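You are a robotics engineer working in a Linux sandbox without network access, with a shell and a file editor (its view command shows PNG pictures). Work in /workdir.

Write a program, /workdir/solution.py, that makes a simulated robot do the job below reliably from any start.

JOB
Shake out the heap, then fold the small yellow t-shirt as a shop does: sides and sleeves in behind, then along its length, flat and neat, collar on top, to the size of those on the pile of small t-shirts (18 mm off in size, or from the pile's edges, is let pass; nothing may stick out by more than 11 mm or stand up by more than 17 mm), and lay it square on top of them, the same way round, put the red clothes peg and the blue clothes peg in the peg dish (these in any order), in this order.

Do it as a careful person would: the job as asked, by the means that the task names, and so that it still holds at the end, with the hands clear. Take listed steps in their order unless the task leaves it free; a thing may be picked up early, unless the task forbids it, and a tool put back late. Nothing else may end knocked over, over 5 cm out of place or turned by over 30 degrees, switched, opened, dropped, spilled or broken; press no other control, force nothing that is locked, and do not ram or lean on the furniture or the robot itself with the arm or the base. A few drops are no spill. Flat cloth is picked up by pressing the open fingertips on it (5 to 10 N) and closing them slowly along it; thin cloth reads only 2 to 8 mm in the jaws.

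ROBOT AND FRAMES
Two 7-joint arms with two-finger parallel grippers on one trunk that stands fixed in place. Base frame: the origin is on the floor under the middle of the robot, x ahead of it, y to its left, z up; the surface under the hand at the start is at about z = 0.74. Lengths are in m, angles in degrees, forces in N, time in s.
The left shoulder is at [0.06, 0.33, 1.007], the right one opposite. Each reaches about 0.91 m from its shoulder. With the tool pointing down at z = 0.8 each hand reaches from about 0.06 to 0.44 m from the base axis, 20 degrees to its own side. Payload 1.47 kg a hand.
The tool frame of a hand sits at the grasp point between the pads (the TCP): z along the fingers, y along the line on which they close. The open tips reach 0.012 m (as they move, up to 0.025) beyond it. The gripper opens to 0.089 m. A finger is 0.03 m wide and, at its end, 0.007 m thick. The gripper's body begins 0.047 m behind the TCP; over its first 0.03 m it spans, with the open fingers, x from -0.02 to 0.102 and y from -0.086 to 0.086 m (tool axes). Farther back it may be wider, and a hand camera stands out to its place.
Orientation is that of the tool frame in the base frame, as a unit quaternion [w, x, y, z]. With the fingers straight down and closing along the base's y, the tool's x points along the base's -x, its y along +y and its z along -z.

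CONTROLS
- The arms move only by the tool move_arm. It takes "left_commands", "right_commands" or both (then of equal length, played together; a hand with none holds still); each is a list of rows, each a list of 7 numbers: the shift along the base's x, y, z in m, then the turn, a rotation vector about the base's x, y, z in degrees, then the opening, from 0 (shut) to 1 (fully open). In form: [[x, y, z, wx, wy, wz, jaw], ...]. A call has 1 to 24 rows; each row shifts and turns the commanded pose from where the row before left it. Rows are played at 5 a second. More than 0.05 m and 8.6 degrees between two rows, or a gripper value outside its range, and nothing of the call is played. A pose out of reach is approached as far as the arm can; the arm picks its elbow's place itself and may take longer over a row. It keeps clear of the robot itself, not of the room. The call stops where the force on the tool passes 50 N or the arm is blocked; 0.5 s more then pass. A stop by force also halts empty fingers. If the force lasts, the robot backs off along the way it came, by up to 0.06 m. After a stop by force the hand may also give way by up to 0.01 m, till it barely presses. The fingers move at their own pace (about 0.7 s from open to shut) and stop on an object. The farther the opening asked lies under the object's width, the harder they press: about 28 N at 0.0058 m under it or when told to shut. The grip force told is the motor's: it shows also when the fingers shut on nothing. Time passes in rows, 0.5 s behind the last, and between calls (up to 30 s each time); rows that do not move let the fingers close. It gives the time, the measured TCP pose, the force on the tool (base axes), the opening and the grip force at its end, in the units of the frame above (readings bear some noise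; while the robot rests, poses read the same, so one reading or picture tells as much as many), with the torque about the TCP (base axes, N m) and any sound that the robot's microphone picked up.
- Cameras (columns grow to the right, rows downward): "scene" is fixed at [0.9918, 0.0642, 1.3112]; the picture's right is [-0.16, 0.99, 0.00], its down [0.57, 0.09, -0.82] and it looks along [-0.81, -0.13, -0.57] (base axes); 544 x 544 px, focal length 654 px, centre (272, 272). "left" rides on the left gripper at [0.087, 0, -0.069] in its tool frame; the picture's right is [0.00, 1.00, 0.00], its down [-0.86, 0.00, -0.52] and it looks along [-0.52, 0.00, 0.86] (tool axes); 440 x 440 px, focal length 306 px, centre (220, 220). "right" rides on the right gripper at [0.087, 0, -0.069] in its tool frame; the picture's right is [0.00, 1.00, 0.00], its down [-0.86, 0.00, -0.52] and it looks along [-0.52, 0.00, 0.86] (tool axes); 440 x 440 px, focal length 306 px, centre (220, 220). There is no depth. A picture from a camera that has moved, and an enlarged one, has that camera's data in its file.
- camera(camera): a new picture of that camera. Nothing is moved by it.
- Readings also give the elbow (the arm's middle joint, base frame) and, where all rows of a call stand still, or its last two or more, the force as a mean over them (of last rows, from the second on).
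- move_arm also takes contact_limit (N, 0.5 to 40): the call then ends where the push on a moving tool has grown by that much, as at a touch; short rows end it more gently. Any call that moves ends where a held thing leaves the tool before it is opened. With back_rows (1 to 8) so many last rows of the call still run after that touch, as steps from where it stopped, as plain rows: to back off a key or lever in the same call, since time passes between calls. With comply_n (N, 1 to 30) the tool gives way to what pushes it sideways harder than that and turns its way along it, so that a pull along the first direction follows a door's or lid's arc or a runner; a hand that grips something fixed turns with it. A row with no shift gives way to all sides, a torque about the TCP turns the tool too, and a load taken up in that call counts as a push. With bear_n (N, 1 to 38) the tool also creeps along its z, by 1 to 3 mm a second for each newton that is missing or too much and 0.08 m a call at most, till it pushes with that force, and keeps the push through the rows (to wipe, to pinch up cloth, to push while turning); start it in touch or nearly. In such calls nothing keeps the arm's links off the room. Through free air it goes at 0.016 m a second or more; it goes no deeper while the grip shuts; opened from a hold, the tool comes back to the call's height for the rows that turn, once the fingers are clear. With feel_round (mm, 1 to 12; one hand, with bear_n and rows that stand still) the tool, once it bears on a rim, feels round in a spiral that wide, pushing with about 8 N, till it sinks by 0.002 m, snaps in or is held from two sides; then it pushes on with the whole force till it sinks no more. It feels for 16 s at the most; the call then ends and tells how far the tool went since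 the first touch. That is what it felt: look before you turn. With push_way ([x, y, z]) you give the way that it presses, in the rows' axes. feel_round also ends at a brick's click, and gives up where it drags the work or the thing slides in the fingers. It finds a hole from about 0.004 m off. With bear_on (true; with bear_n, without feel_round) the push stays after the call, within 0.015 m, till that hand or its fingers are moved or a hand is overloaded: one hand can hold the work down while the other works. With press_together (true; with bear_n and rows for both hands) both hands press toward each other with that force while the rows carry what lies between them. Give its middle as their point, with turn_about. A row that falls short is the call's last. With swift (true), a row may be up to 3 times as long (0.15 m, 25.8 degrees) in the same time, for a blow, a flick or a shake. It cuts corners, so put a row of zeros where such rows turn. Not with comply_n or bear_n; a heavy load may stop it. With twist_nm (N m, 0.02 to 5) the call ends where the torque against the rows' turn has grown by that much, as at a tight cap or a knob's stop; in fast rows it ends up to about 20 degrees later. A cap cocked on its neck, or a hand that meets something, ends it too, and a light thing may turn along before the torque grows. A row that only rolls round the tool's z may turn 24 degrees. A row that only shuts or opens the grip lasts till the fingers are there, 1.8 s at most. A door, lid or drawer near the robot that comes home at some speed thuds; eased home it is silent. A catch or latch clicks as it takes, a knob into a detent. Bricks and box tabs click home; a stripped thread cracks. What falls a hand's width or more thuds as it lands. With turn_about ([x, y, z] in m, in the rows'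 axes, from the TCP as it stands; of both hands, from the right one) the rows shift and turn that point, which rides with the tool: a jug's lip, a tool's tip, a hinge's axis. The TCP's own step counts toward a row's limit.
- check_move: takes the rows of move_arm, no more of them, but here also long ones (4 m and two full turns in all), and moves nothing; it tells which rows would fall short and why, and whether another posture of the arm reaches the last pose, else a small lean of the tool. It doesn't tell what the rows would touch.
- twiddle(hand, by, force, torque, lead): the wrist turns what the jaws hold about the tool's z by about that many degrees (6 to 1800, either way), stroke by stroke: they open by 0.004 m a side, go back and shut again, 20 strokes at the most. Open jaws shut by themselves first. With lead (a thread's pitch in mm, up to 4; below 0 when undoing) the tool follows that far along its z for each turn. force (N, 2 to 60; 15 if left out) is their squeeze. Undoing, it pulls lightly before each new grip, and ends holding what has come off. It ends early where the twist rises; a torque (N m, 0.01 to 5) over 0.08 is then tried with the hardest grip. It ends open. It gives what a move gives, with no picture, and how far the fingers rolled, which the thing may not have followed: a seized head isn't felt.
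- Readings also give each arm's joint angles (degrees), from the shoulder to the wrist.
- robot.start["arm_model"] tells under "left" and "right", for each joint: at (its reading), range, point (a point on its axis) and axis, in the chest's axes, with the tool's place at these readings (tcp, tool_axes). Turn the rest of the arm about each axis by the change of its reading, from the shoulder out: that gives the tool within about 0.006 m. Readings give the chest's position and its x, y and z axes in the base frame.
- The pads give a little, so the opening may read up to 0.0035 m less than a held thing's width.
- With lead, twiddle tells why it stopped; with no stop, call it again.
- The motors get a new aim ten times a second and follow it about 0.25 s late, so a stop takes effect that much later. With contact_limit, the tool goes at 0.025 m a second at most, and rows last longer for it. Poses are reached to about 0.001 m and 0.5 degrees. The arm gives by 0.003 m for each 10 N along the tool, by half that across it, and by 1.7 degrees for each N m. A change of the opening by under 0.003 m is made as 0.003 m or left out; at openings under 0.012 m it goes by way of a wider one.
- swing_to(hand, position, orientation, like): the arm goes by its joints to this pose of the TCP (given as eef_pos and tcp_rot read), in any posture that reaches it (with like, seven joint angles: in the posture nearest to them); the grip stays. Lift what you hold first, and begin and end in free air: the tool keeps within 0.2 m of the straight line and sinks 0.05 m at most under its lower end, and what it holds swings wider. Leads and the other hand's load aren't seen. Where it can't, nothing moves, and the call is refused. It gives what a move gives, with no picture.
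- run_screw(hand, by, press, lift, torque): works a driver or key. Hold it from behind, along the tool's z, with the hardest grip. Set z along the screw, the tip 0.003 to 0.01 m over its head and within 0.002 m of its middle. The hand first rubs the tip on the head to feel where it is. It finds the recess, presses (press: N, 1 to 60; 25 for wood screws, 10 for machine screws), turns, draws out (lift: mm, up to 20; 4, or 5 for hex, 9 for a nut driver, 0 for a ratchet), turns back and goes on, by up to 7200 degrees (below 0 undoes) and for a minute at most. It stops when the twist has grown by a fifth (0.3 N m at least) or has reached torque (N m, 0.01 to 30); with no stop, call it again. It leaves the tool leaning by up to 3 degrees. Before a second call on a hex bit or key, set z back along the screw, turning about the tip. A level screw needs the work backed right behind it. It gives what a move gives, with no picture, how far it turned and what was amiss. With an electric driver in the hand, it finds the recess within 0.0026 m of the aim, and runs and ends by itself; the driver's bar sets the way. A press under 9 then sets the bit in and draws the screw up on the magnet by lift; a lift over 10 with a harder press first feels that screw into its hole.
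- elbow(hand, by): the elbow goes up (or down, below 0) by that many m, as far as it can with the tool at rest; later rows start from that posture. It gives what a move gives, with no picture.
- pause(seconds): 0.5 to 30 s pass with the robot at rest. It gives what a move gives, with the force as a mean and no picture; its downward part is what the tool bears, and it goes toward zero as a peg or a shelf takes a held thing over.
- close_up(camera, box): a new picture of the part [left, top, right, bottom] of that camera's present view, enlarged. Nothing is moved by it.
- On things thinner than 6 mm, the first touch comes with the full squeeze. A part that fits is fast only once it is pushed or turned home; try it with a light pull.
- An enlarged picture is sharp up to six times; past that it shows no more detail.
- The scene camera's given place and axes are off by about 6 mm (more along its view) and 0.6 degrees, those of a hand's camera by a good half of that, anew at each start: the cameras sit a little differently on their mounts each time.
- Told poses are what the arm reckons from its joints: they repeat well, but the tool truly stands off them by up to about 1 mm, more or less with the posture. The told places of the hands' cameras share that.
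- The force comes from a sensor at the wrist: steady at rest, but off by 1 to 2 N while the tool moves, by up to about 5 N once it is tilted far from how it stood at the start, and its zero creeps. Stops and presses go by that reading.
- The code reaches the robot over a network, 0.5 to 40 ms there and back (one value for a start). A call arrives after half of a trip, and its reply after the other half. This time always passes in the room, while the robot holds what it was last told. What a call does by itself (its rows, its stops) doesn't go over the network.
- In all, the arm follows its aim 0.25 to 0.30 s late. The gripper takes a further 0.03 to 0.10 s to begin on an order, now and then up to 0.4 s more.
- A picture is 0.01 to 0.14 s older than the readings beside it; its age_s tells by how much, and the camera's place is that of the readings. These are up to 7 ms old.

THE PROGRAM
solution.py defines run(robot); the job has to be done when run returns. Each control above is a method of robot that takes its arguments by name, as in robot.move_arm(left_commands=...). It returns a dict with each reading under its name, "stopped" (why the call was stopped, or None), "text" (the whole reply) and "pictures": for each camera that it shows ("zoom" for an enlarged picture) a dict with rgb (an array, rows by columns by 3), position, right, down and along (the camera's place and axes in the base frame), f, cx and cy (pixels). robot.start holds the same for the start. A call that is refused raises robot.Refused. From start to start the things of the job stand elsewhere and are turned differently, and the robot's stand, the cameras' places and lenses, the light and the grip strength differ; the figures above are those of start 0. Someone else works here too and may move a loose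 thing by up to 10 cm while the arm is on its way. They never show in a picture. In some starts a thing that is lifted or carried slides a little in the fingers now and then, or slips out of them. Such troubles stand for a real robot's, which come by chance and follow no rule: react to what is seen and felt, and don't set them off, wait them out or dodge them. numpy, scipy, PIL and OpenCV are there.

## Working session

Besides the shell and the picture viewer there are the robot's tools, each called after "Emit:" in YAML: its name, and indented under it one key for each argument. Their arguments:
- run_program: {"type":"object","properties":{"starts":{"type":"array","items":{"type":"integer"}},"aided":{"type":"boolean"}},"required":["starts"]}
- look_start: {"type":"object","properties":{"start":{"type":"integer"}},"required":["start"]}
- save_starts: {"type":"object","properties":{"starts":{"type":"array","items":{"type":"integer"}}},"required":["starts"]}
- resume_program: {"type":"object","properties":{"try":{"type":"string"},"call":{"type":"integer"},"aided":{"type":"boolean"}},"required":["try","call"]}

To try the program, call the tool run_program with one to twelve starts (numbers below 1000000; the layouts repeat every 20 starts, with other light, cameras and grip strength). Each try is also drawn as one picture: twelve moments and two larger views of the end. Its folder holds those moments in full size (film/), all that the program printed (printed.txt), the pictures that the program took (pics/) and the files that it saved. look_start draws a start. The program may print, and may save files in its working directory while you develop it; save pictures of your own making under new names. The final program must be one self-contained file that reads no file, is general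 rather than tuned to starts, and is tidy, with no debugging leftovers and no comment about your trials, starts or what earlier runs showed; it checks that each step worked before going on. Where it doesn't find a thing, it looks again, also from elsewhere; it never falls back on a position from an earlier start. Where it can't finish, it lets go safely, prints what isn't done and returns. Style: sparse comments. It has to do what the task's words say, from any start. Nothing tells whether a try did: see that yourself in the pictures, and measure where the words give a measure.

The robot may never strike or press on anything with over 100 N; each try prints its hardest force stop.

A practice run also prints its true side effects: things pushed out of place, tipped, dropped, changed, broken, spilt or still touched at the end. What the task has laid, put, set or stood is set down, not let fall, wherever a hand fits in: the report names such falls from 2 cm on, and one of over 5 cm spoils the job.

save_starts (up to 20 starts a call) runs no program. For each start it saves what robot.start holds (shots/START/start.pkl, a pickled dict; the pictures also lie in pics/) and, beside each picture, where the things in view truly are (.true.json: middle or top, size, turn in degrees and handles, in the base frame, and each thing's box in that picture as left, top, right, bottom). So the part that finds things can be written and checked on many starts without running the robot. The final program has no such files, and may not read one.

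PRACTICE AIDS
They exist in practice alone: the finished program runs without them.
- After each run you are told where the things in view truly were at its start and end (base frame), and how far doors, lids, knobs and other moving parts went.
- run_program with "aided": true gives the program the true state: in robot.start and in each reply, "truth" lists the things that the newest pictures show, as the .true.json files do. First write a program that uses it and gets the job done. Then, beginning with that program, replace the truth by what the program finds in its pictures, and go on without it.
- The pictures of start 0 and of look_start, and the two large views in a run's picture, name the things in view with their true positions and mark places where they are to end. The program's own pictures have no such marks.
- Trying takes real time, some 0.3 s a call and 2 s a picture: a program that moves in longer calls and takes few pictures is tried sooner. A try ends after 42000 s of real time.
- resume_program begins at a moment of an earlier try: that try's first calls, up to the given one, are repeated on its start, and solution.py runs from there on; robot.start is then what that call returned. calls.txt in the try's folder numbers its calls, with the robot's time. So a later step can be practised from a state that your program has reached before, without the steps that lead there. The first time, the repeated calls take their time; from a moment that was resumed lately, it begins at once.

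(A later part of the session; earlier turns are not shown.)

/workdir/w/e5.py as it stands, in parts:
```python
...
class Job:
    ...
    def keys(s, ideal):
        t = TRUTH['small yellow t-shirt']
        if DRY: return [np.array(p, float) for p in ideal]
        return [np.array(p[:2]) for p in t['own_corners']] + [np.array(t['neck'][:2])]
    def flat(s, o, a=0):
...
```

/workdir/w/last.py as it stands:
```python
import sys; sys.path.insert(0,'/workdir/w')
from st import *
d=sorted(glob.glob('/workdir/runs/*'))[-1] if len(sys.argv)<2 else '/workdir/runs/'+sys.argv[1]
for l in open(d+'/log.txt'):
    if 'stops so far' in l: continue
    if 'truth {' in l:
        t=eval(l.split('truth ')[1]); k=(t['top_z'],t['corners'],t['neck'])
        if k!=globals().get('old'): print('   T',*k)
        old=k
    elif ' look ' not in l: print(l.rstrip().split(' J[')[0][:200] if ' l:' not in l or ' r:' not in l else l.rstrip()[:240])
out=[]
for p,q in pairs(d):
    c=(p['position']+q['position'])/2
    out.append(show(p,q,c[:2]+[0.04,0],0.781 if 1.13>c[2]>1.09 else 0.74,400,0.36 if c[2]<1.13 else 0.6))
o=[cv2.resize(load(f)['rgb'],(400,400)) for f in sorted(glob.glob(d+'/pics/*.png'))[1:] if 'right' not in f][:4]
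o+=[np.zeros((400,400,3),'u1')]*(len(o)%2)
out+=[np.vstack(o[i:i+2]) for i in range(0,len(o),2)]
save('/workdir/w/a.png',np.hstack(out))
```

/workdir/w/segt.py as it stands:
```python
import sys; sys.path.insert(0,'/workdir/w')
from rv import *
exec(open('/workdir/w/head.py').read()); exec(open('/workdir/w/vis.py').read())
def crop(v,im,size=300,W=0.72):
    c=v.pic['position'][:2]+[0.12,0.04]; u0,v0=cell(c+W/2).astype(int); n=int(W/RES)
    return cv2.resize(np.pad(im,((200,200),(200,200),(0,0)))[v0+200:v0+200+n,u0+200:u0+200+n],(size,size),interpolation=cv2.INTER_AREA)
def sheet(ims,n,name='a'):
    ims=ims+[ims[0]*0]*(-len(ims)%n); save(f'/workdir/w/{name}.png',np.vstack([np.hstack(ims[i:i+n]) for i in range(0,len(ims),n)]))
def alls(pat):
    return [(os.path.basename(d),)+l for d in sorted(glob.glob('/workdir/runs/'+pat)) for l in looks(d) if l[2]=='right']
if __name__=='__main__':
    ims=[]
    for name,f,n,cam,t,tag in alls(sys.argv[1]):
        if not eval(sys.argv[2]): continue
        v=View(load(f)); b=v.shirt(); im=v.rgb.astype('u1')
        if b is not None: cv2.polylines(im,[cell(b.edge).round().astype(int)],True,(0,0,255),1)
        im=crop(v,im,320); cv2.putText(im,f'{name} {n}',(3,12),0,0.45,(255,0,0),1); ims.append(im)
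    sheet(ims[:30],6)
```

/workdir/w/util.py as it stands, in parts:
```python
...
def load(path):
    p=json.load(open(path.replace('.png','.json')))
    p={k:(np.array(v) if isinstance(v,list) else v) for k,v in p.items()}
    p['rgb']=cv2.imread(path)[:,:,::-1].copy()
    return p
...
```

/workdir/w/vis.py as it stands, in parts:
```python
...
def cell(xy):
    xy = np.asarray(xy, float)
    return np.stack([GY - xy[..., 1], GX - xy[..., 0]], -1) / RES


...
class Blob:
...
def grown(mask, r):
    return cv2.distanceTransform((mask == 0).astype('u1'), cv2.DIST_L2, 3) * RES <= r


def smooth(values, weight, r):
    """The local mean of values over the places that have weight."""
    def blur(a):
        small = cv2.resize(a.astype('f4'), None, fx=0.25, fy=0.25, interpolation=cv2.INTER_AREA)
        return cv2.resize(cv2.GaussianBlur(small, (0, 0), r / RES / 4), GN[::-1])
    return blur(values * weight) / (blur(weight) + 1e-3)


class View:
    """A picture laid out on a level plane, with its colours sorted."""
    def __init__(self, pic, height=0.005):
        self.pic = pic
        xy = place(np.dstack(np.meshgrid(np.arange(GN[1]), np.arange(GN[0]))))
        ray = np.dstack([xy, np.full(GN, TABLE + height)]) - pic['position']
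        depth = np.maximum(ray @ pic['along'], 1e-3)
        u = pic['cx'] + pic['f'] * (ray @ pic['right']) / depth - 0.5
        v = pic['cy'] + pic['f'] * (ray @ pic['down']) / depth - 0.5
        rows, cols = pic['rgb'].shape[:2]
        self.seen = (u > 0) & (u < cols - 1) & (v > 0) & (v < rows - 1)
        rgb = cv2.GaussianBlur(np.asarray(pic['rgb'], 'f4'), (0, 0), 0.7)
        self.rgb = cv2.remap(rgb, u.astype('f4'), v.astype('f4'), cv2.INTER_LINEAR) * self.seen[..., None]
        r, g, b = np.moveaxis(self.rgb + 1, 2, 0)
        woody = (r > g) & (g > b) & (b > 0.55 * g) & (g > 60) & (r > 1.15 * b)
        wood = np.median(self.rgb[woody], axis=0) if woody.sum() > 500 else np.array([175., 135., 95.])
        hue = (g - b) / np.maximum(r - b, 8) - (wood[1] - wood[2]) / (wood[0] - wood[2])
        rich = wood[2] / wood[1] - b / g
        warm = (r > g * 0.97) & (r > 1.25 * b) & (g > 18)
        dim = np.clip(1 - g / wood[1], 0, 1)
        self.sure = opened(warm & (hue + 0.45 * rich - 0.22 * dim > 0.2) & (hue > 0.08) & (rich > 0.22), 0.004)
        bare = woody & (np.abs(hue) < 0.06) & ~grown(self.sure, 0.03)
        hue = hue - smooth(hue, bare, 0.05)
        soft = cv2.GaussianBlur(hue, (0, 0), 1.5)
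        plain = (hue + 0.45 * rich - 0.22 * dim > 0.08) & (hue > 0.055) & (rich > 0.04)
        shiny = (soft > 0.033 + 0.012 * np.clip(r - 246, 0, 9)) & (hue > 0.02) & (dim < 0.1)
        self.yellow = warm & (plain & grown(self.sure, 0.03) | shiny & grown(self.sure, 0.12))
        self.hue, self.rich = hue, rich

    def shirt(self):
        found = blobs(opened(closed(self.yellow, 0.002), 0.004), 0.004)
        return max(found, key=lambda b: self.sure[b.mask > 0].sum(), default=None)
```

View /workdir/w/a.png

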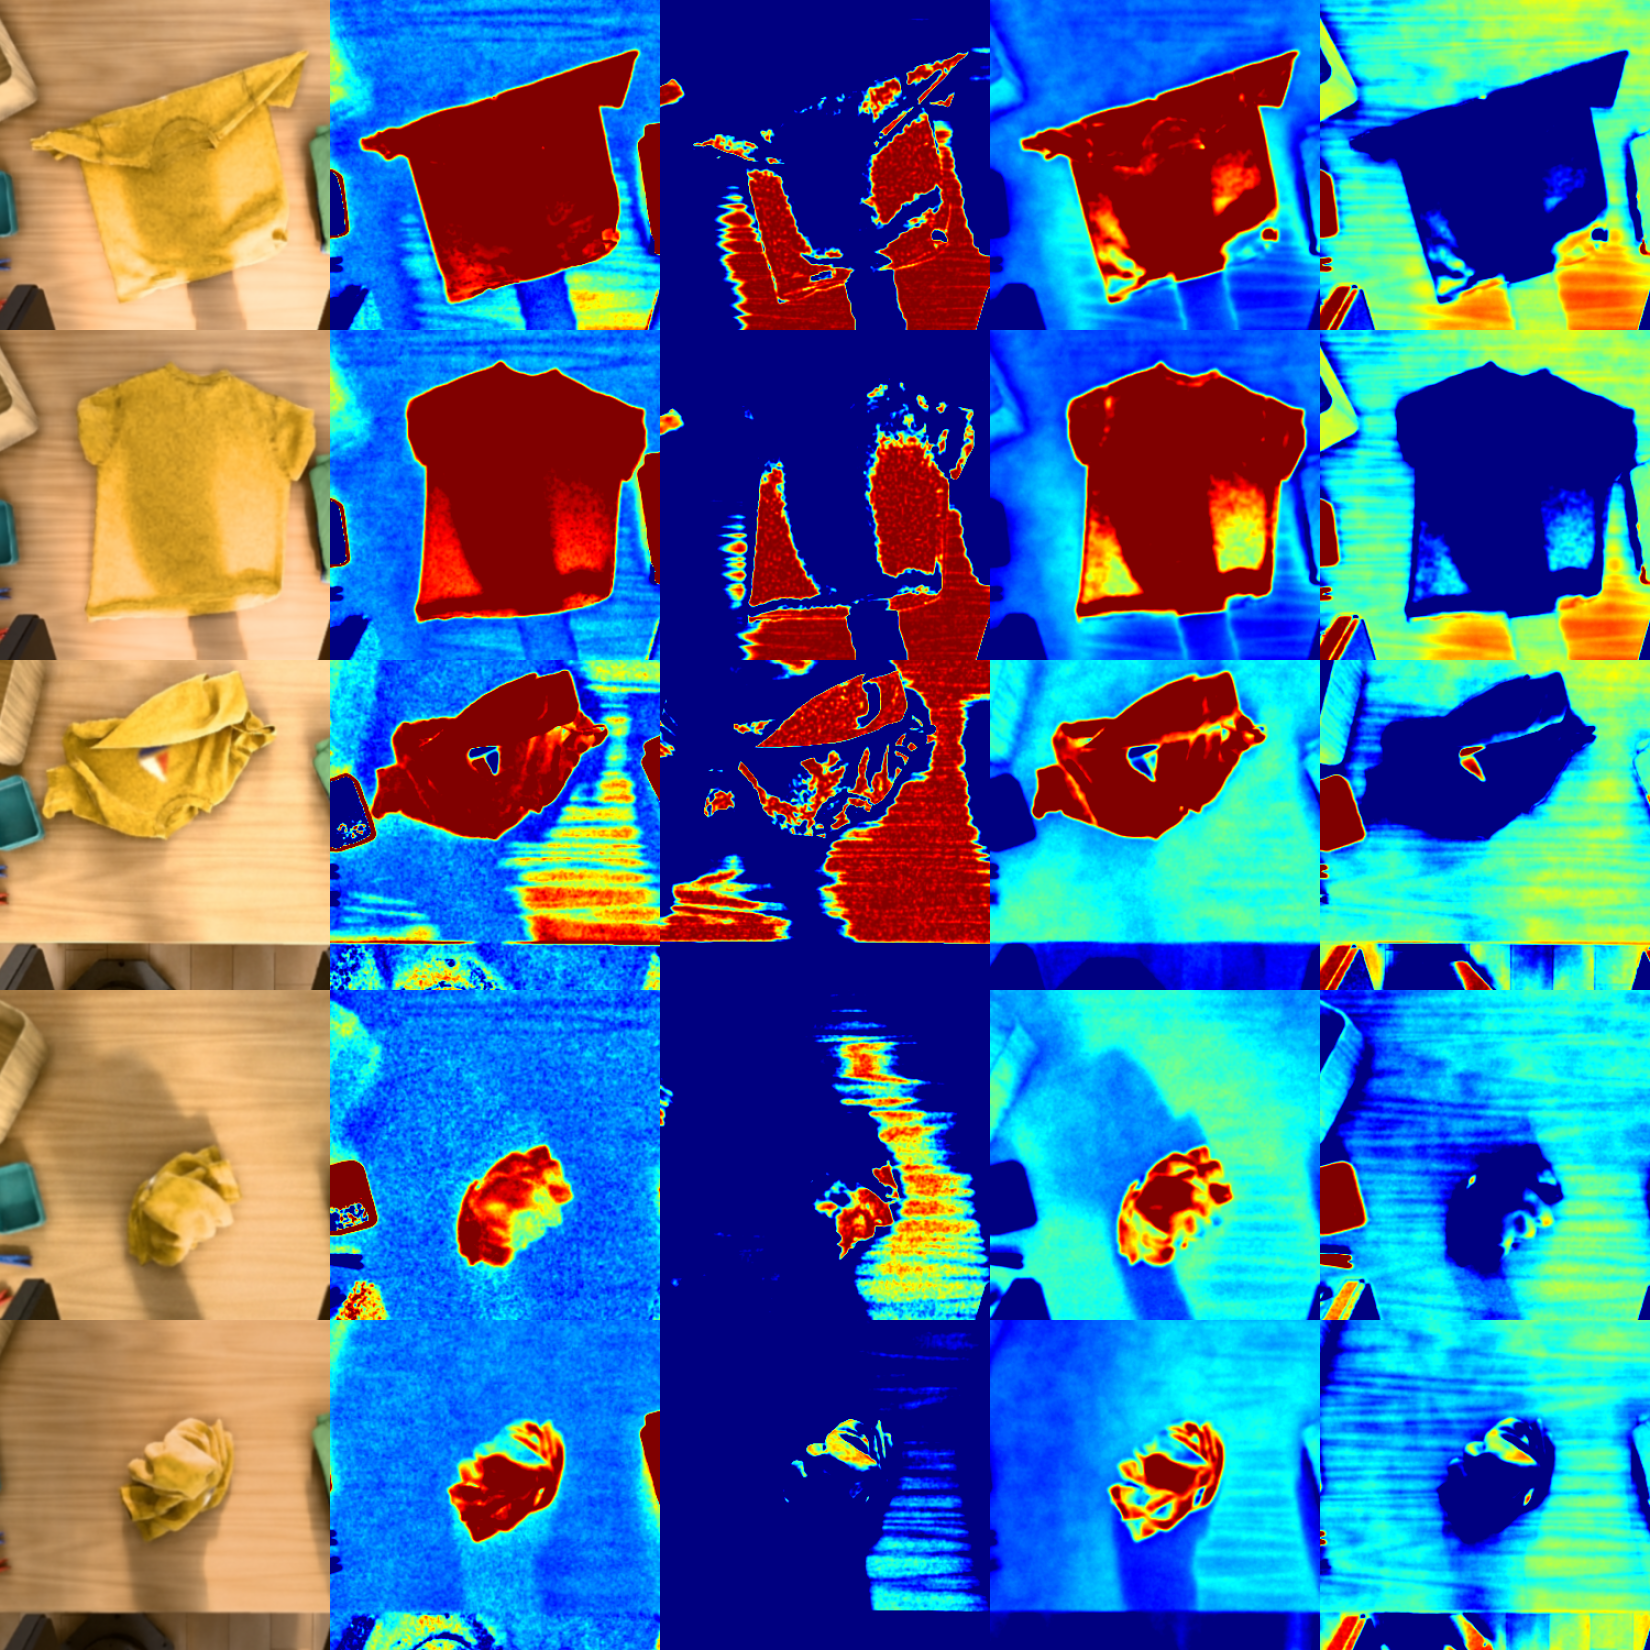

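```bash
cd /workdir; python3 - <<'E'
s=open('w/vis.py').read()
i=s.index("        bare = woody")
j=s.index("    def shirt")
s=s[:i]+'''        bare = woody & (np.abs(hue) < 0.06) & (r < 252) & ~grown(self.sure, 0.03)
        hue = hue - smooth(hue, bare, 0.05)
        soft = cv2.GaussianBlur(hue, (0, 0), 1.5)
        # Overexposed wood looks yellowish, so there the cloth has to outdo the wood around it.
        glare = woody & (r > 250) & (rich < 0.05) & (g < 235) & ~grown(self.sure, 0.035)
        bar = 0.033 + (r > 248) * 1.8 * np.sqrt(smooth(np.maximum(hue, 0) ** 2, glare, 0.03))
        plain = (hue + 0.45 * rich - 0.22 * dim > 0.08) & (hue > 0.055) & (rich > 0.06)
        shiny = (soft > bar) & (hue > 0.6 * bar) & (dim < 0.1)
        self.yellow = warm & (plain & grown(self.sure, 0.03) | shiny & grown(self.sure, 0.12))
        self.hue, self.rich = hue, rich

'''+s[j:]
open('w/vis.py','w').write(s)
E
time python3 w/segt.py '00[568]_*' "name.split('start')[1] in ('0','4','12','19') and (n<16 or 28<n<33 or 44<n<56)"
```

```text
real	0m1.871s
user	0m2.029s
sys	0m0.129s
```

View /workdir/w/a.png

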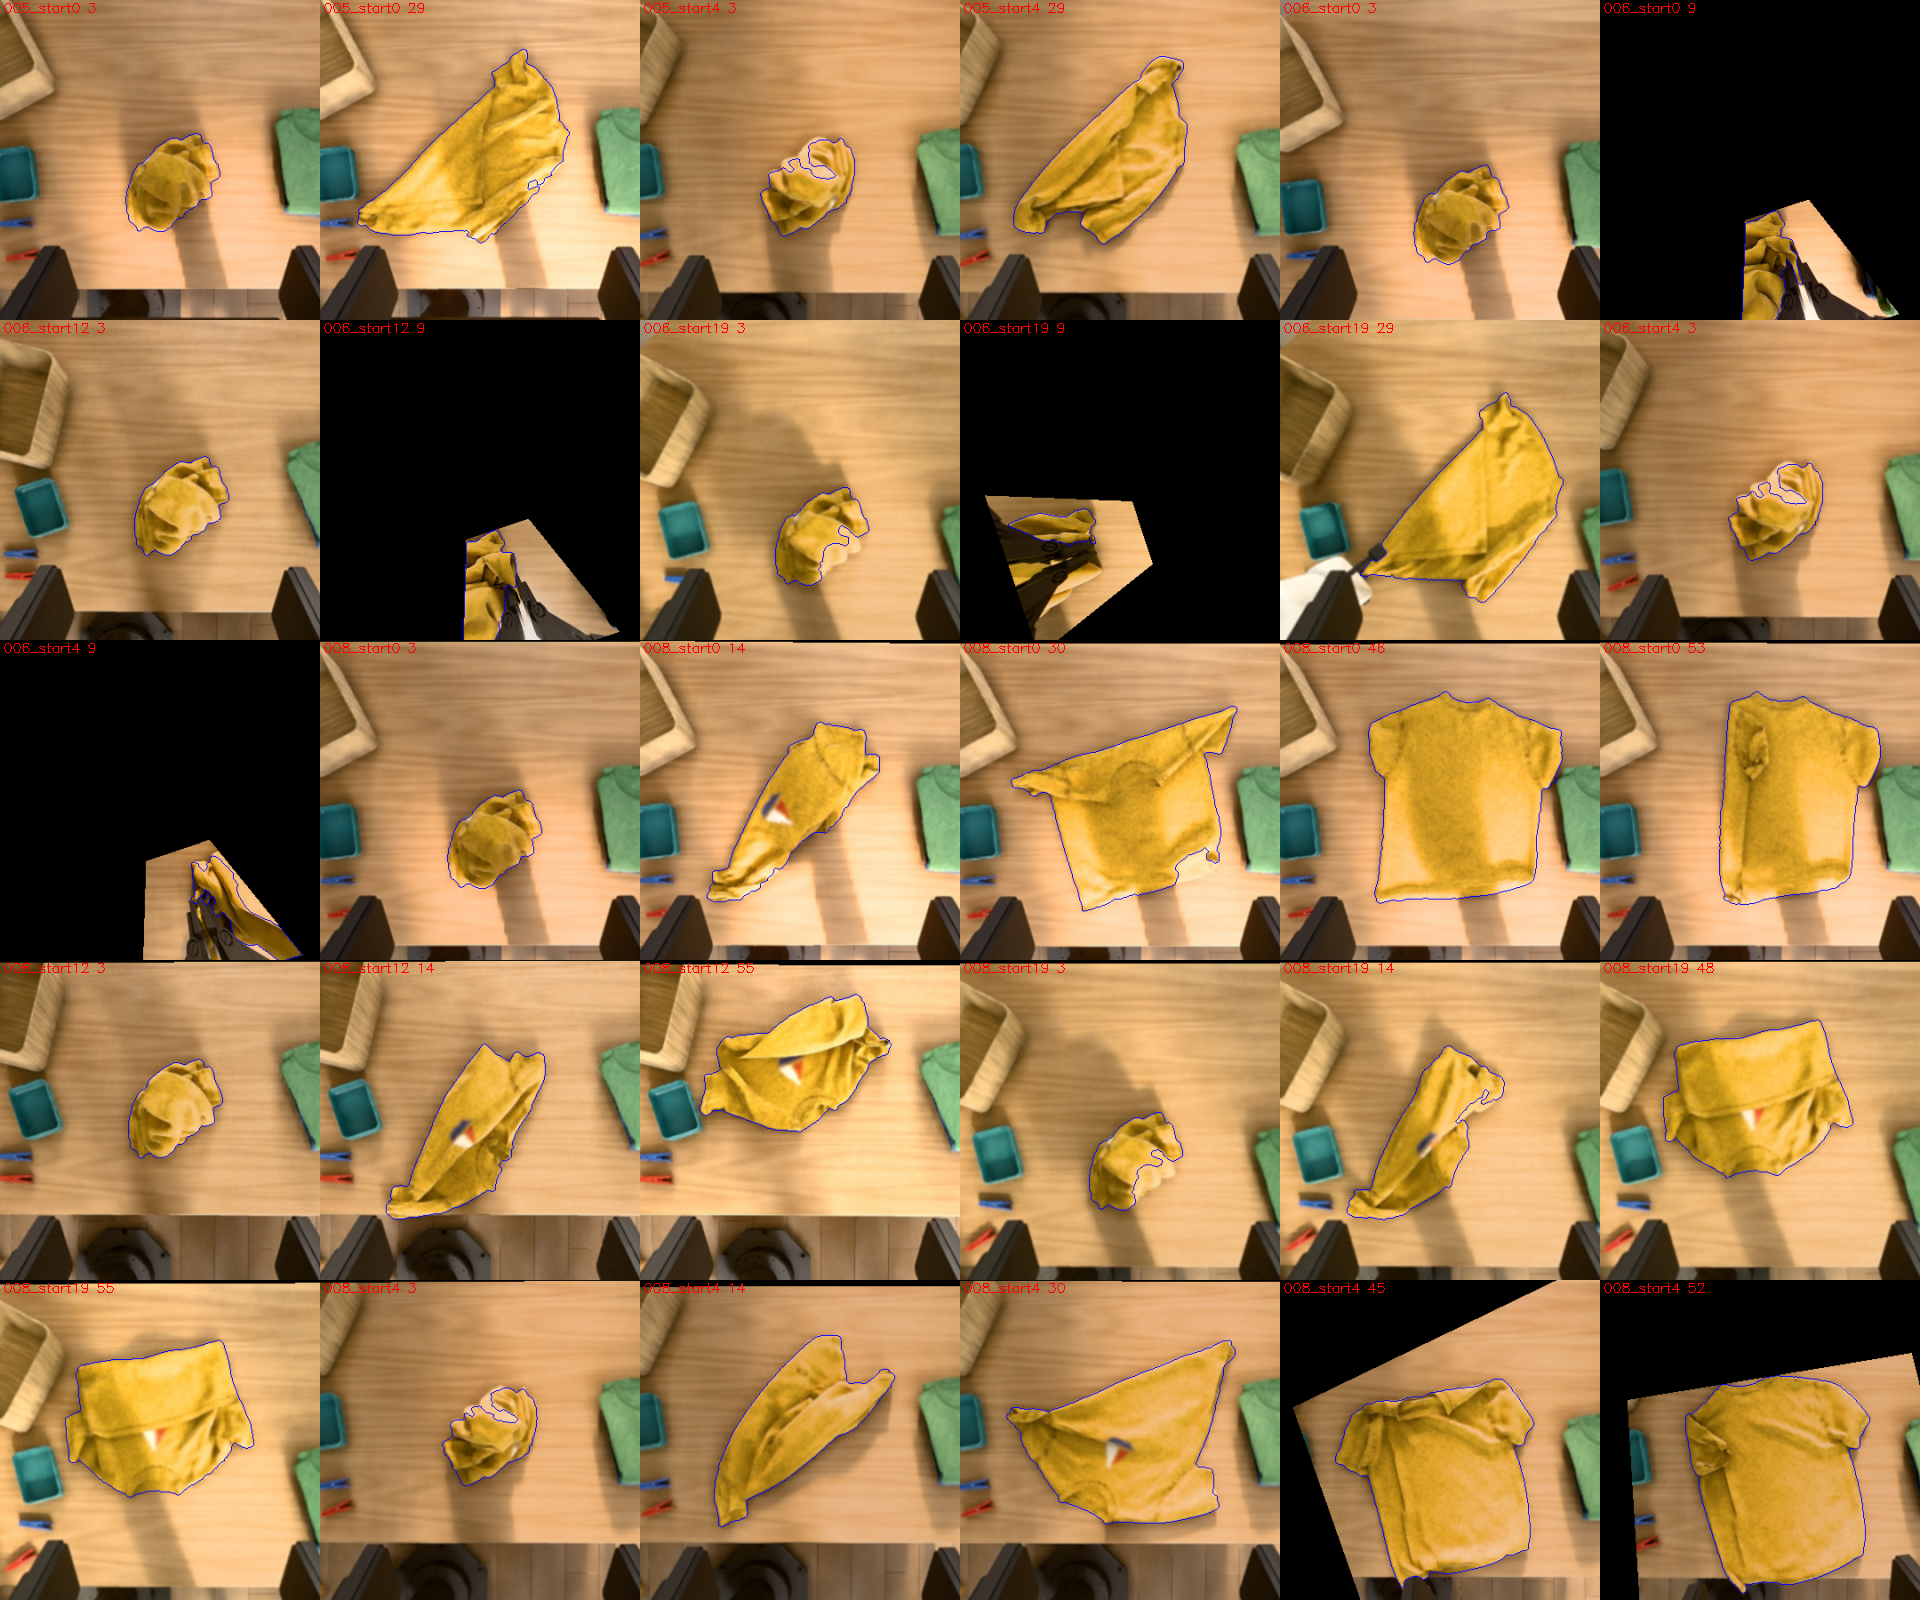

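```bash
cd /workdir; python3 - <<'E'
s=open('w/vis.py').read()
s=s.replace("def smooth(values, weight, r):","def smooth(values, weight, r, doubt=1e-3):").replace("(blur(weight) + 1e-3)","(blur(weight) + doubt)")
s=s.replace("bar = 0.033 + (r > 248) * 1.8 * np.sqrt(smooth(np.maximum(hue, 0) ** 2, glare, 0.03))","bar = 0.028 + (r > 248) * 2 * smooth(np.maximum(hue, 0), glare, 0.04, 0.06)")
open('w/vis.py','w').write(s)
E
cat > /tmp/t.py <<'E'
import sys; sys.path.insert(0,'/workdir/w')
from segt import *
ims=[];seen=set()
for name,f,n,cam,t,tag in alls('00[4568]_*')[::-1]:
    k=name.split('start')[1]
    if n>3 or k in seen or not t: continue
    seen.add(k)
    v=View(load(f)); b=v.shirt(); im=v.rgb.astype('u1')
    u0,v0=cell(b.centre+0.16).astype(int); S=2.2
    im=cv2.resize(im[v0:v0+160,u0:u0+160],None,fx=S,fy=S,interpolation=cv2.INTER_CUBIC)
    P=lambda q:((cell(q)-[u0,v0]+0.5)*S).round().astype(int)
    cv2.polylines(im,[P(b.edge)],True,(0,0,255),1)
    for nm,q in zip(['H1','H2','S1','S2','N'],t['own_corners']+[t['neck']]):
        uv=tuple(map(int,P(np.array(q[:2])))); cv2.circle(im,uv,2,(255,0,255),-1); cv2.putText(im,nm,uv,0,0.4,(255,0,255),1)
    cv2.putText(im,f"{name} cam{np.round(v.pic['position'][:2]-b.centre,2)}",(3,12),0,0.45,(255,0,0),1)
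    ims.append(im)
sheet(ims,5)
E
python3 /tmp/t.py
```

```text
Traceback (most recent call last):
  File "/tmp/t.py", line 4, in <module>
    for name,f,n,cam,t,tag in alls('00[4568]_*')[::-1]:
                              ~~~~^^^^^^^^^^^^^^
  File "/workdir/w/segt.py", line 10, in alls
    return [(os.path.basename(d),)+l for d in sorted(glob.glob('/workdir/runs/'+pat)) for l in looks(d) if l[2]=='right']
                                                                                               ~~~~~^^^
  File "/workdir/w/rv.py", line 6, in looks
    L=open(d+'/log.txt').read().split('\n'); out=[]; tag='start'
      ~~~~^^^^^^^^^^^^^^
FileNotFoundError: [Errno 2] No such file or directory: '/workdir/runs/004_start0/log.txt'
```

View /workdir/w/a.png

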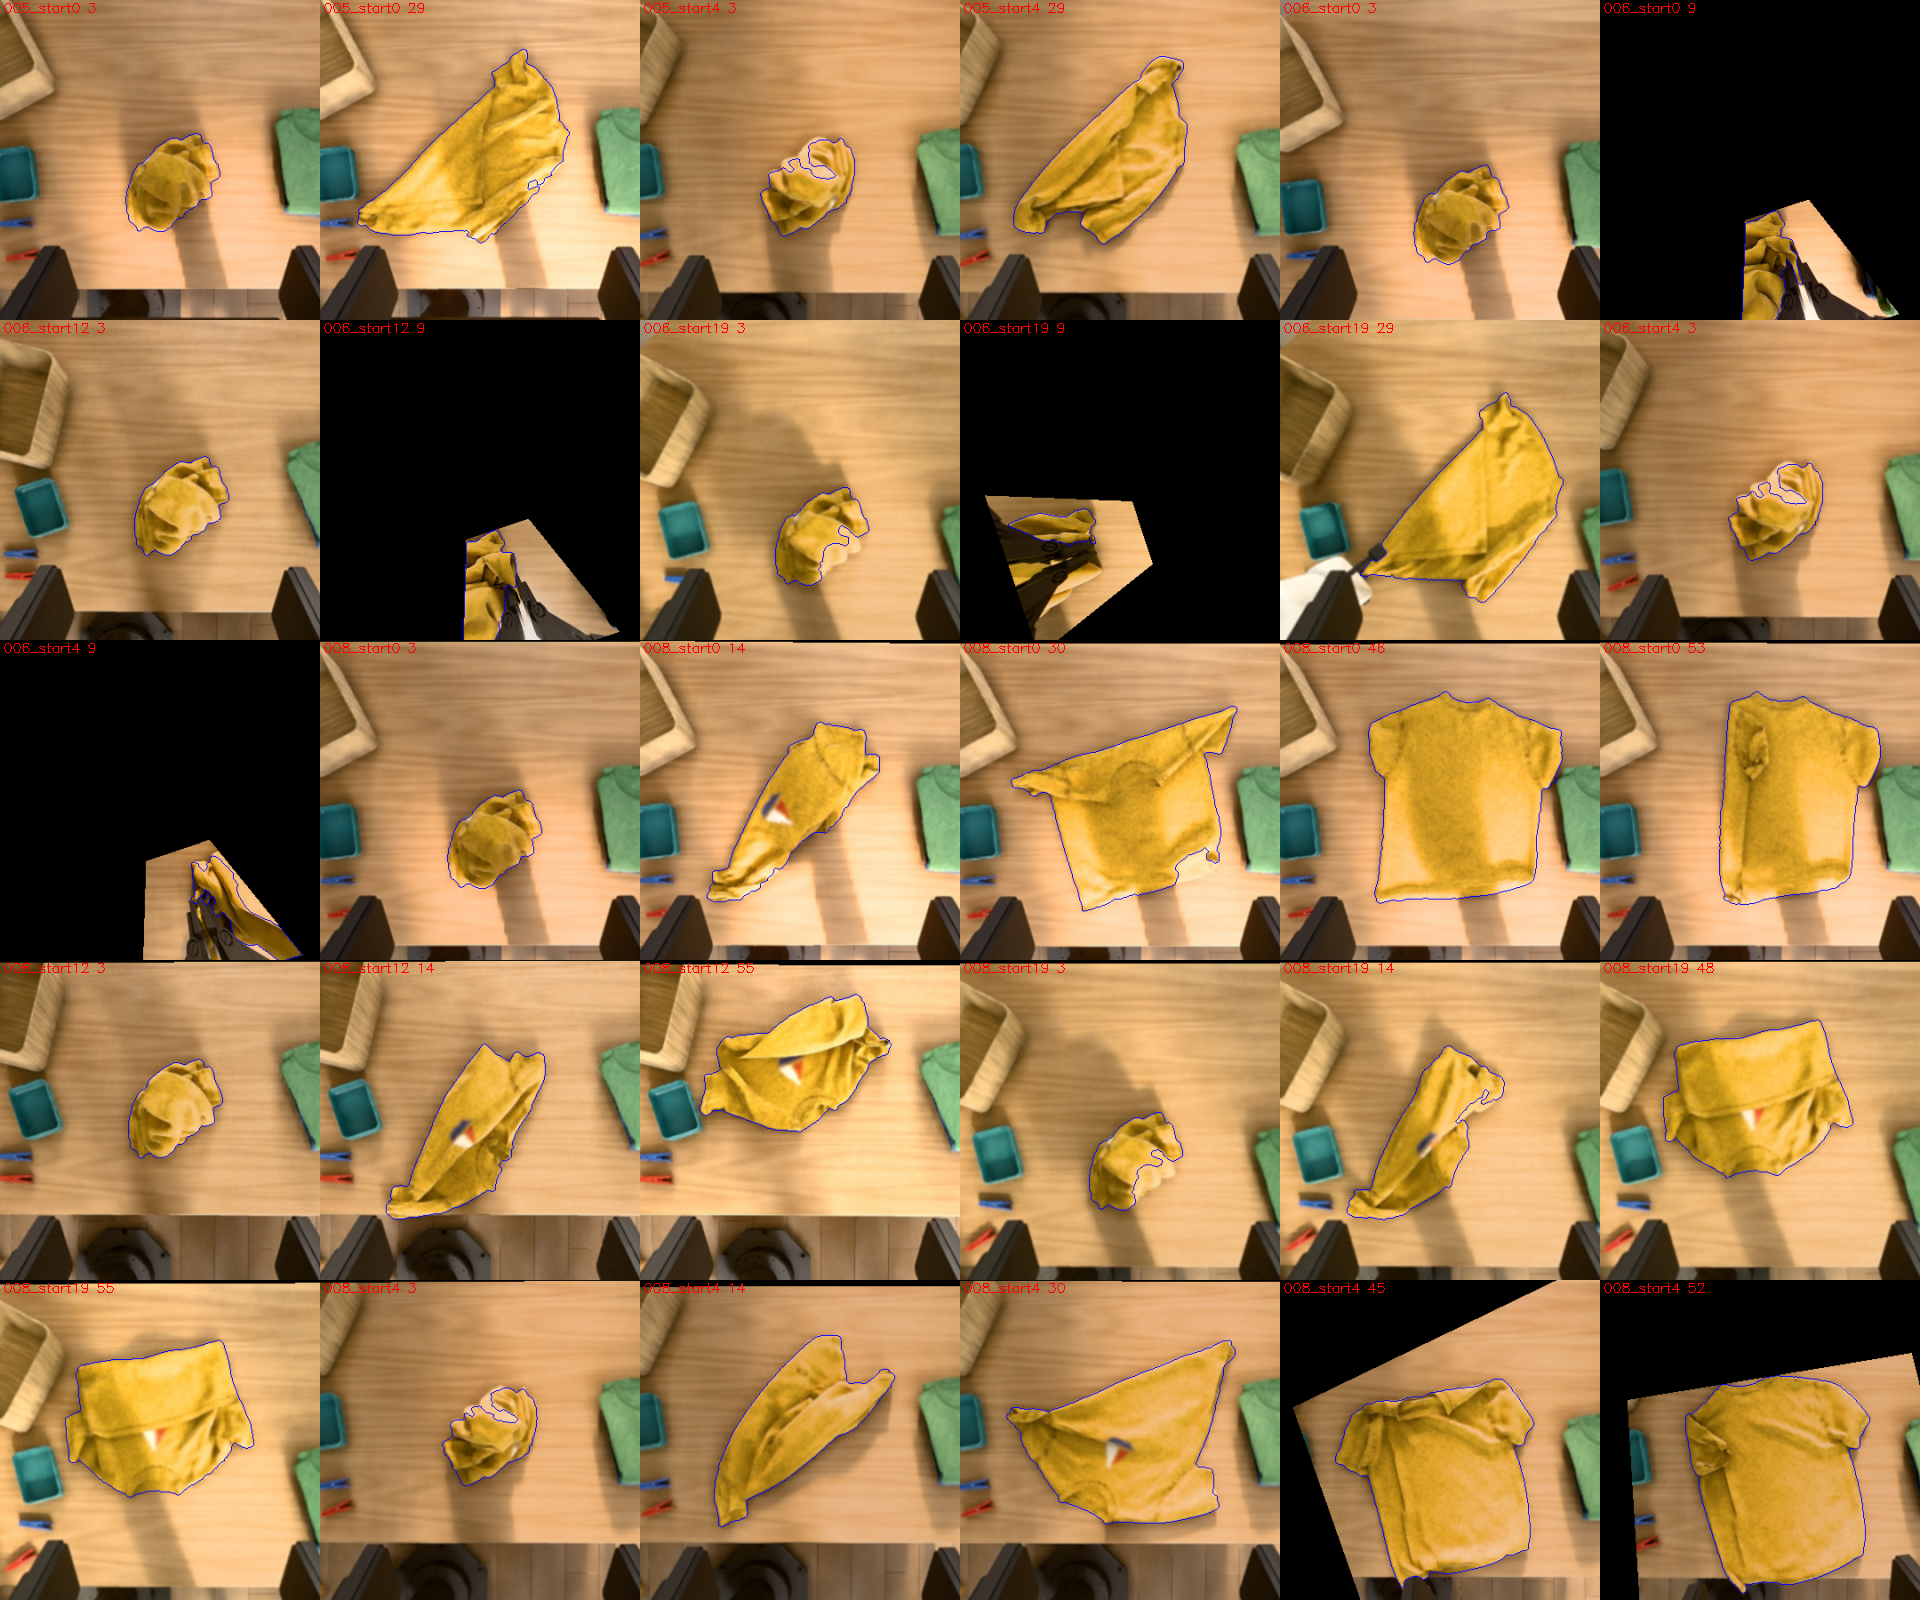

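```bash
cd /workdir; rm w/a.png; sed -i 's/00\[4568\]/00[568]/' /tmp/t.py; python3 /tmp/t.py
```

```text
(no output)
```

View /workdir/w/a.png

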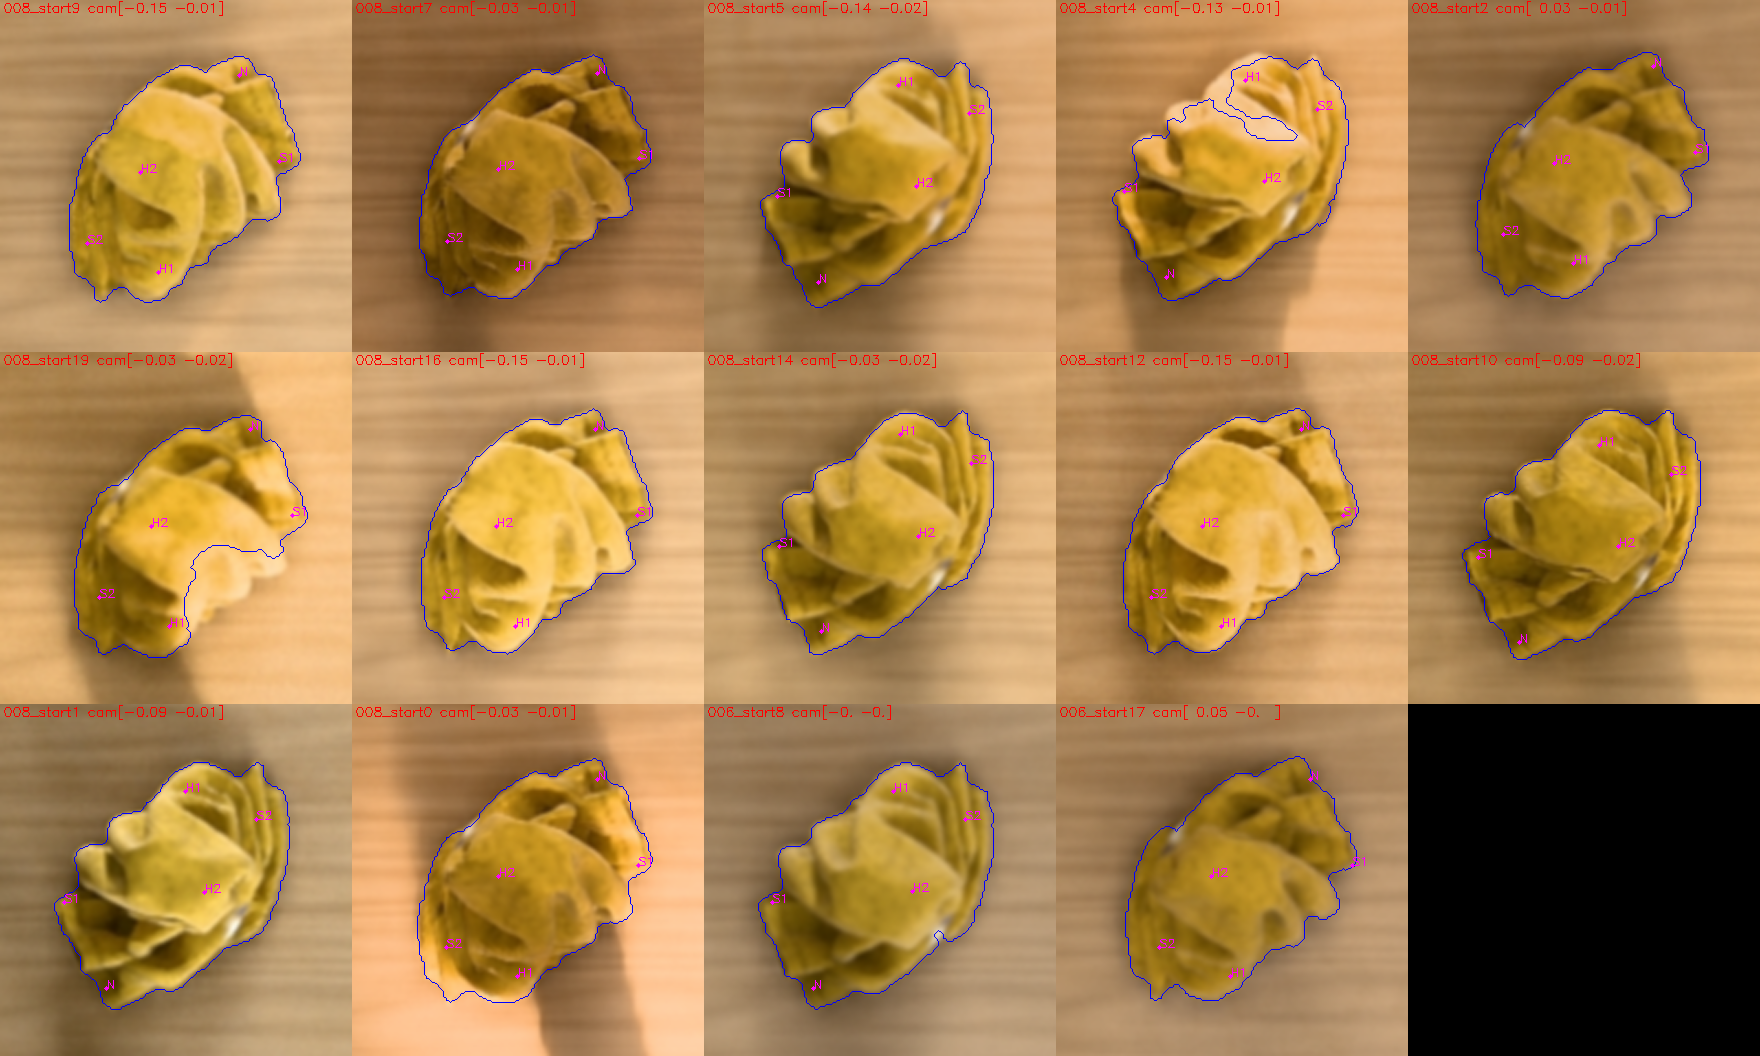

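```bash
cd /workdir; cat > /tmp/t.py <<'E'
import json,glob,numpy as np,pickle
out={}
for i in range(20):
    T={}
    for f in glob.glob(f'/workdir/shots/{i}/pics/*.true.json'):
        for t in json.load(open(f))['things']:
            if 'centre' in t: T[t['name']]=t
    out[i]=T
    g=lambda k:next((t for n,t in T.items() if k in n),None)
    s=''
    for k in ('yellow','green','dish','red clothes','blue clothes','hamper'):
        t=g(k); s+=f" {k[:3]}({t['centre'][0]:.3f},{t['centre'][1]:.3f},{t.get('yaw',0):.0f})" if t else f' {k[:3]}?'
    print(i,s)
print(set(n for T in out.values() for n in T))
E
python3 /tmp/t.py; grep -h "^pile\|green" runs/00[68]*/log.txt | cut -c1-150 | head -20; ls runs/017_start2 runs/017_start2/pics
```

```text
0  yel(0.487,-0.196,0) gre? dis(0.506,0.143,-83) red(0.326,0.133,-81) blu(0.399,0.149,-88) ham(0.757,0.176,-62)
1  yel(0.543,-0.314,0) gre? dis(0.534,0.080,175) red(0.386,0.056,-100) blu(0.436,0.038,-97) ham?
2  yel(0.437,-0.296,0) gre(0.421,-0.639,-100) dis(0.474,0.031,-93) red(0.264,0.023,-83) blu(0.327,0.051,-86) ham(0.700,0.077,-84)
3  yel(0.593,-0.314,0) gre? dis(0.625,0.014,-65) red(0.408,0.014,-105) blu(0.489,0.016,-105) ham?
4  yel(0.593,-0.264,0) gre(0.606,-0.613,-79) dis(0.619,0.113,-81) red(0.426,0.084,-69) blu(0.481,0.094,-82) ham?
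5  yel(0.643,-0.314,0) gre? dis? red(0.467,0.004,-74) blu(0.521,0.035,-94) ham?
6  yel(0.643,-0.314,0) gre? dis(0.636,0.060,-107) red(0.481,0.015,-107) blu(0.537,0.058,-78) ham?
7  yel(0.487,-0.296,0) gre? dis(0.526,0.069,-171) red(0.327,0.020,-88) blu(0.382,0.030,-77) ham(0.726,0.117,-103)
8  yel(0.493,-0.264,0) gre? dis(0.492,0.050,-77) red(0.339,0.095,-96) blu(0.384,0.100,-92) ham(0.729,0.145,-100)
9  yel(0.637,-0.296,0) gre? dis(0.643,0.001,-5) red(0.481,0.034,-93) blu(0.536,0.026,-95) ham?
10  yel(0.543,-0.214,0) gre? dis(0.534,0.117,-103) red(0.360,0.113,-95) blu(0.426,0.128,-95) ham?
11  yel(0.643,-0.314,0) gre? dis(0.628,0.033,-127) red(0.464,0.012,-99) blu(0.519,0.031,-71) ham?
12  yel(0.637,-0.246,0) gre? dis(0.632,0.053,-71) red(0.480,0.102,-91) blu(0.530,0.105,-90) ham?
13  yel(0.443,-0.314,0) gre? dis(0.445,0.044,-105) red(0.258,0.057,-111) blu(0.352,0.038,-92) ham(0.696,0.065,-77)
14  yel(0.493,-0.214,0) gre? dis(0.461,0.207,91) red(0.326,0.117,-76) blu(0.373,0.154,-88) ham(0.745,0.188,-117)
15  yel(0.593,-0.314,0) gre? dis(0.575,0.093,-153) red(0.427,0.028,-80) blu(0.481,0.015,-92) ham(0.766,0.088,-89)
16  yel(0.637,-0.296,0) gre? dis(0.631,0.036,-64) red(0.485,0.010,-85) blu(0.522,0.041,-90) ham?
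17  yel(0.437,-0.196,0) gre? dis(0.486,0.140,-115) red(0.286,0.111,-90) blu(0.320,0.121,-93) ham(0.701,0.149,-71)
18  yel(0.537,-0.296,0) gre? dis(0.537,0.042,-91) red(0.382,0.005,-69) blu(0.442,0.036,-85) ham?
19  yel(0.487,-0.246,0) gre? dis(0.501,0.051,-75) red(0.308,0.094,-56) blu(0.390,0.061,-95) ham?
{'small folded green t-shirt', 'peg dish', 'small linen hamper', 'small yellow t-shirt', 'red clothes peg', 'small folded blue t-shirt', 'blue clothes peg'}
pile {'name': 'small folded green t-shirt', 'centre': [0.536, -0.534, 0.771], 'size': [0.215, 0.244, 0.021], 'yaw': -86.0, 'tilt': 0, 'foot_top_z': [0
pile {'name': 'small folded green t-shirt', 'centre': [0.543, -0.671, 0.771], 'size': [0.215, 0.244, 0.021], 'yaw': -97.0, 'tilt': 0, 'foot_top_z': [0
pile {'name': 'small folded green t-shirt', 'centre': [0.513, -0.555, 0.771], 'size': [0.215, 0.244, 0.021], 'yaw': -75.0, 'tilt': 0, 'foot_top_z': [0
pile {'name': 'small folded green t-shirt', 'centre': [0.678, -0.606, 0.771], 'size': [0.215, 0.244, 0.021], 'yaw': -70.0, 'tilt': 0, 'foot_top_z': [0
pile {'name': 'small folded green t-shirt', 'centre': [0.473, -0.537, 0.771], 'size': [0.215, 0.244, 0.021], 'yaw': -101.0, 'tilt': 0, 'foot_top_z': [
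pile {'name': 'small folded green t-shirt', 'centre': [0.459, -0.632, 0.771], 'size': [0.215, 0.244, 0.021], 'yaw': -77.0, 'tilt': 0, 'foot_top_z': [0
pile {'name': 'small folded green t-shirt', 'centre': [0.421, -0.639, 0.771], 'size': [0.215, 0.244, 0.021], 'yaw': -100.0, 'tilt': 0, 'foot_top_z': [
pile {'name': 'small folded green t-shirt', 'centre': [0.606, -0.613, 0.771], 'size': [0.215, 0.244, 0.021], 'yaw': -79.0, 'tilt': 0, 'foot_top_z': [0
pile {'name': 'small folded green t-shirt', 'centre': [0.607, -0.649, 0.771], 'size': [0.215, 0.244, 0.021], 'yaw': -87.0, 'tilt': 0, 'foot_top_z': [0
pile {'name': 'small folded green t-shirt', 'centre': [0.609, -0.644, 0.771], 'size': [0.215, 0.244, 0.021], 'yaw': -77.0, 'tilt': 0, 'foot_top_z': [0
runs/017_start2:
calls.txt
film
film.png
log.txt
pics
printed.txt
solution.py

runs/017_start2/pics:
100_right.json
100_right.png
107_scene.json
107_scene.png
113_right.json
113_right.png
115_right.json
115_right.png
122_right.json
122_right.png
124_right.json
124_right.png
131_right.json
131_right.png
133_right.json
133_right.png
141_right.json
141_right.png
143_right.json
143_right.png
```

```bash
cd /workdir; for e in 6 7 8 9 10; do echo "== e$e"; sed -n '/^def run/,$p' w/e$e.py | cut -c1-230; done
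```

```text
== e6
def run(robot):
    x = X(robot); a = x.a
    if robot.start['time_s'] < 1:
        a.swing('right', np.array([0.45, -0.4, 1.24]), facing(0, 33)); x.look()
        t = TRUTH.get('small folded green t-shirt', dict(centre=[0.5, -0.55], yaw=-90)); c = np.array(t['centre'][:2]); u = way(wrap(t['yaw'] + 90, 180)); v = leftof(u)
        R = facing(angle(u) - 90)
        a.swing('right', at(c + 0.13 * v, 0.2), R)
        a.move({'right': [(at(c + 0.135 * v, 0.012), R, 0.5)]})
        for i in range(5): a.move({'right': [(at(c + (0.125 - 0.008 * i) * v, 0.012), R)]}, contact_limit=12)
        a.move({'right': [(at(c + 0.14 * v, 0.012), R), (at(c + 0.14 * v, 0.2), R)]})
        x.stereo(c, 0.04); say(TRUTH.get('small folded green t-shirt'), t); say('clock', time.time())
        return
    a.move({'left': [(np.array([0.55, 0.13, 1.0]), facing(-20), 1.)]})
    x.stereo(np.array([0.63, -0.21]))
    x.pull(way(3), 0.04)
    x.sidedrag()
    say('clock', time.time())
== e7
def run(robot):
    x = X(robot); a = x.a
    a.move({'left': [(np.array([0.58, 0.13, 0.98]), facing(-85, 35), 1.)]})
    x.blob = View(robot.start['pictures']['right'], 0.76).shirt()
    x.flip(way(3))
    say(TRUTH.get('small folded green t-shirt'))
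== e8
def run(robot):
    x = X(robot); a = x.a
    a.move({'left': [(np.array([0.56, 0.08, 0.95]), facing(-85, 75), 1.)]})
    x.blob = View(robot.start['pictures']['right'], 0.76).shirt()
    x.hang(way(3))
    say(TRUTH.get('small folded green t-shirt'))
== e9
def run(robot):
    x = X(robot); a = x.a
    a.move({'left': [(np.array([0.56, 0.2, 1.0]), facing(-85, 60), 1.)]})
    x.blob = View(robot.start['pictures']['right'], 0.76).shirt()
    x.pull(way(3), 0.04)
    x.turn(way(-1))
    say(TRUTH.get('small folded green t-shirt'))
== e10
def run(robot):
    x = X(robot); a = x.a
    a.move({'left': [(np.array([0.56, -0.02, 1.05]), facing(-90, 78), 1.)]})
    x.tow(way(3))
    say(TRUTH.get('small folded green t-shirt'))
```

```bash
cd /workdir; sed -n '/def sidedrag/,/^def run/p' w/e6.py | cut -c1-260; python3 w/last.py 009_start2 | tail -22 | cut -c1-170; python3 - <<'E'
import cv2
im=cv2.imread('/workdir/w/a.png'); s=1400/im.shape[1]; cv2.imwrite('/workdir/w/a.png',cv2.resize(im,None,fx=s,fy=s,interpolation=cv2.INTER_AREA))
E
```

```text
    def sidedrag(s):
        a = s.a; u, v = s.pu, s.pv; A, B = s.box(u)
        f = A.mean() * u + (B[0] + 0.012) * v; h = angle(u)
        a.pinch({'right': (f, h)}, lift=0.015)
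        goal = s.pc - (0.1075 - 0.03) * v
        s.go([(at(f + 0.01 * v, 0.10), h), (at(f - 0.07 * v, 0.10), h)]); s.look('scene')
        s.go([(at(goal + 0.03 * v, 0.075), h), (at(goal, 0.055), h)])
        a.release(['right'], -v)
        s.stereo(s.pc, 0.04); s.look('scene')

def run(robot):
#5 [149.4s/2622] stereo r:[ 0.561 -0.149  0.965] F[0.2 0.  0.1] w0.0888
box [0.489 0.748] [-0.343 -0.129] [0.258] [0.215]
#7 [152.0s/2630] pull.pinch r:[ 0.513 -0.209  0.836] F[0.1 0.2 0.2] w0.0399
#8 [153.2s/2655] pull.pinch r:[ 0.515 -0.209  0.77 ] F[ 0.4 -0.9  5.7] w0.0403
#9 [155.7s/2743] pull.pinch r:[ 0.513 -0.21   0.773] F[0.8 0.2 1.8] w0.0048
#10 [158.3s/2835] pull.go r:[ 0.367 -0.37   0.775] F[0.9 0.2 2.2] w0.0048
#11 [159.8s/2880] pull.release r:[ 0.335 -0.365  0.846] F[-0.2  0.   0.3] w0.0269
#12 [161.6s/2885] pull.stereo r:[ 0.397 -0.448  0.965] F[ 0.1 -0.5 -0.2] w0.0884
   T 0.78 [[0.603, -0.484, 0.748], [0.604, -0.285, 0.755], [0.353, -0.278, 0.757], [0.368, -0.466, 0.753]] [0.613, -0.392, 0.743]
#14 [162.6s/2890] pull.stereo r:[ 0.396 -0.328  0.966] F[-0.1 -0.2  0.1] w0.0884
box [0.4   0.666] [-0.388 -0.173] [0.266] [0.215]
#16 [164.5s/2897] sidedrag.pinch r:[ 0.459 -0.463  0.836] F[0.1 0.1 0. ] w0.0397
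#17 [165.6s/2916] sidedrag.pinch r:[ 0.461 -0.462  0.77 ] F[-1.4  2.7 11.5] w0.0403
#18 [169.5s/3036] sidedrag.pinch r:[ 0.46  -0.462  0.783] F[0.  0.6 0.4] w0.0036
#19 [171.2s/3082] sidedrag.go r:[ 0.448 -0.532  0.864] F[-0.1  0.4  0.1] w0.0036
   T 0.853 [[0.589, -0.411, 0.754], [0.338, -0.398, 0.757], [0.359, -0.555, 0.825], [0.553, -0.581, 0.792]] [0.566, -0.51, 0.742]
#21 [173.4s/3135] sidedrag.go r:[ 0.408 -0.715  0.819] F[0.1 1.5 1.7] w0.004
#22 [175.0s/3166] sidedrag.release r:[ 0.401 -0.745  0.89 ] F[ 0.1 -0.1  0.4] w0.0269
#23 [176.2s/3168] sidedrag.stereo r:[ 0.354 -0.699  1.006] F[ 0.6  0.4 -0.6] w0.0888
   T 0.826 [[0.562, -0.554, 0.753], [0.321, -0.514, 0.775], [0.317, -0.706, 0.807], [0.536, -0.711, 0.795]] [0.545, -0.645, 0.774]
#25 [177.3s/3172] sidedrag.stereo r:[ 0.352 -0.579  1.006] F[0.  0.4 0.2] w0.0888
clock 1798498611.4431155
```

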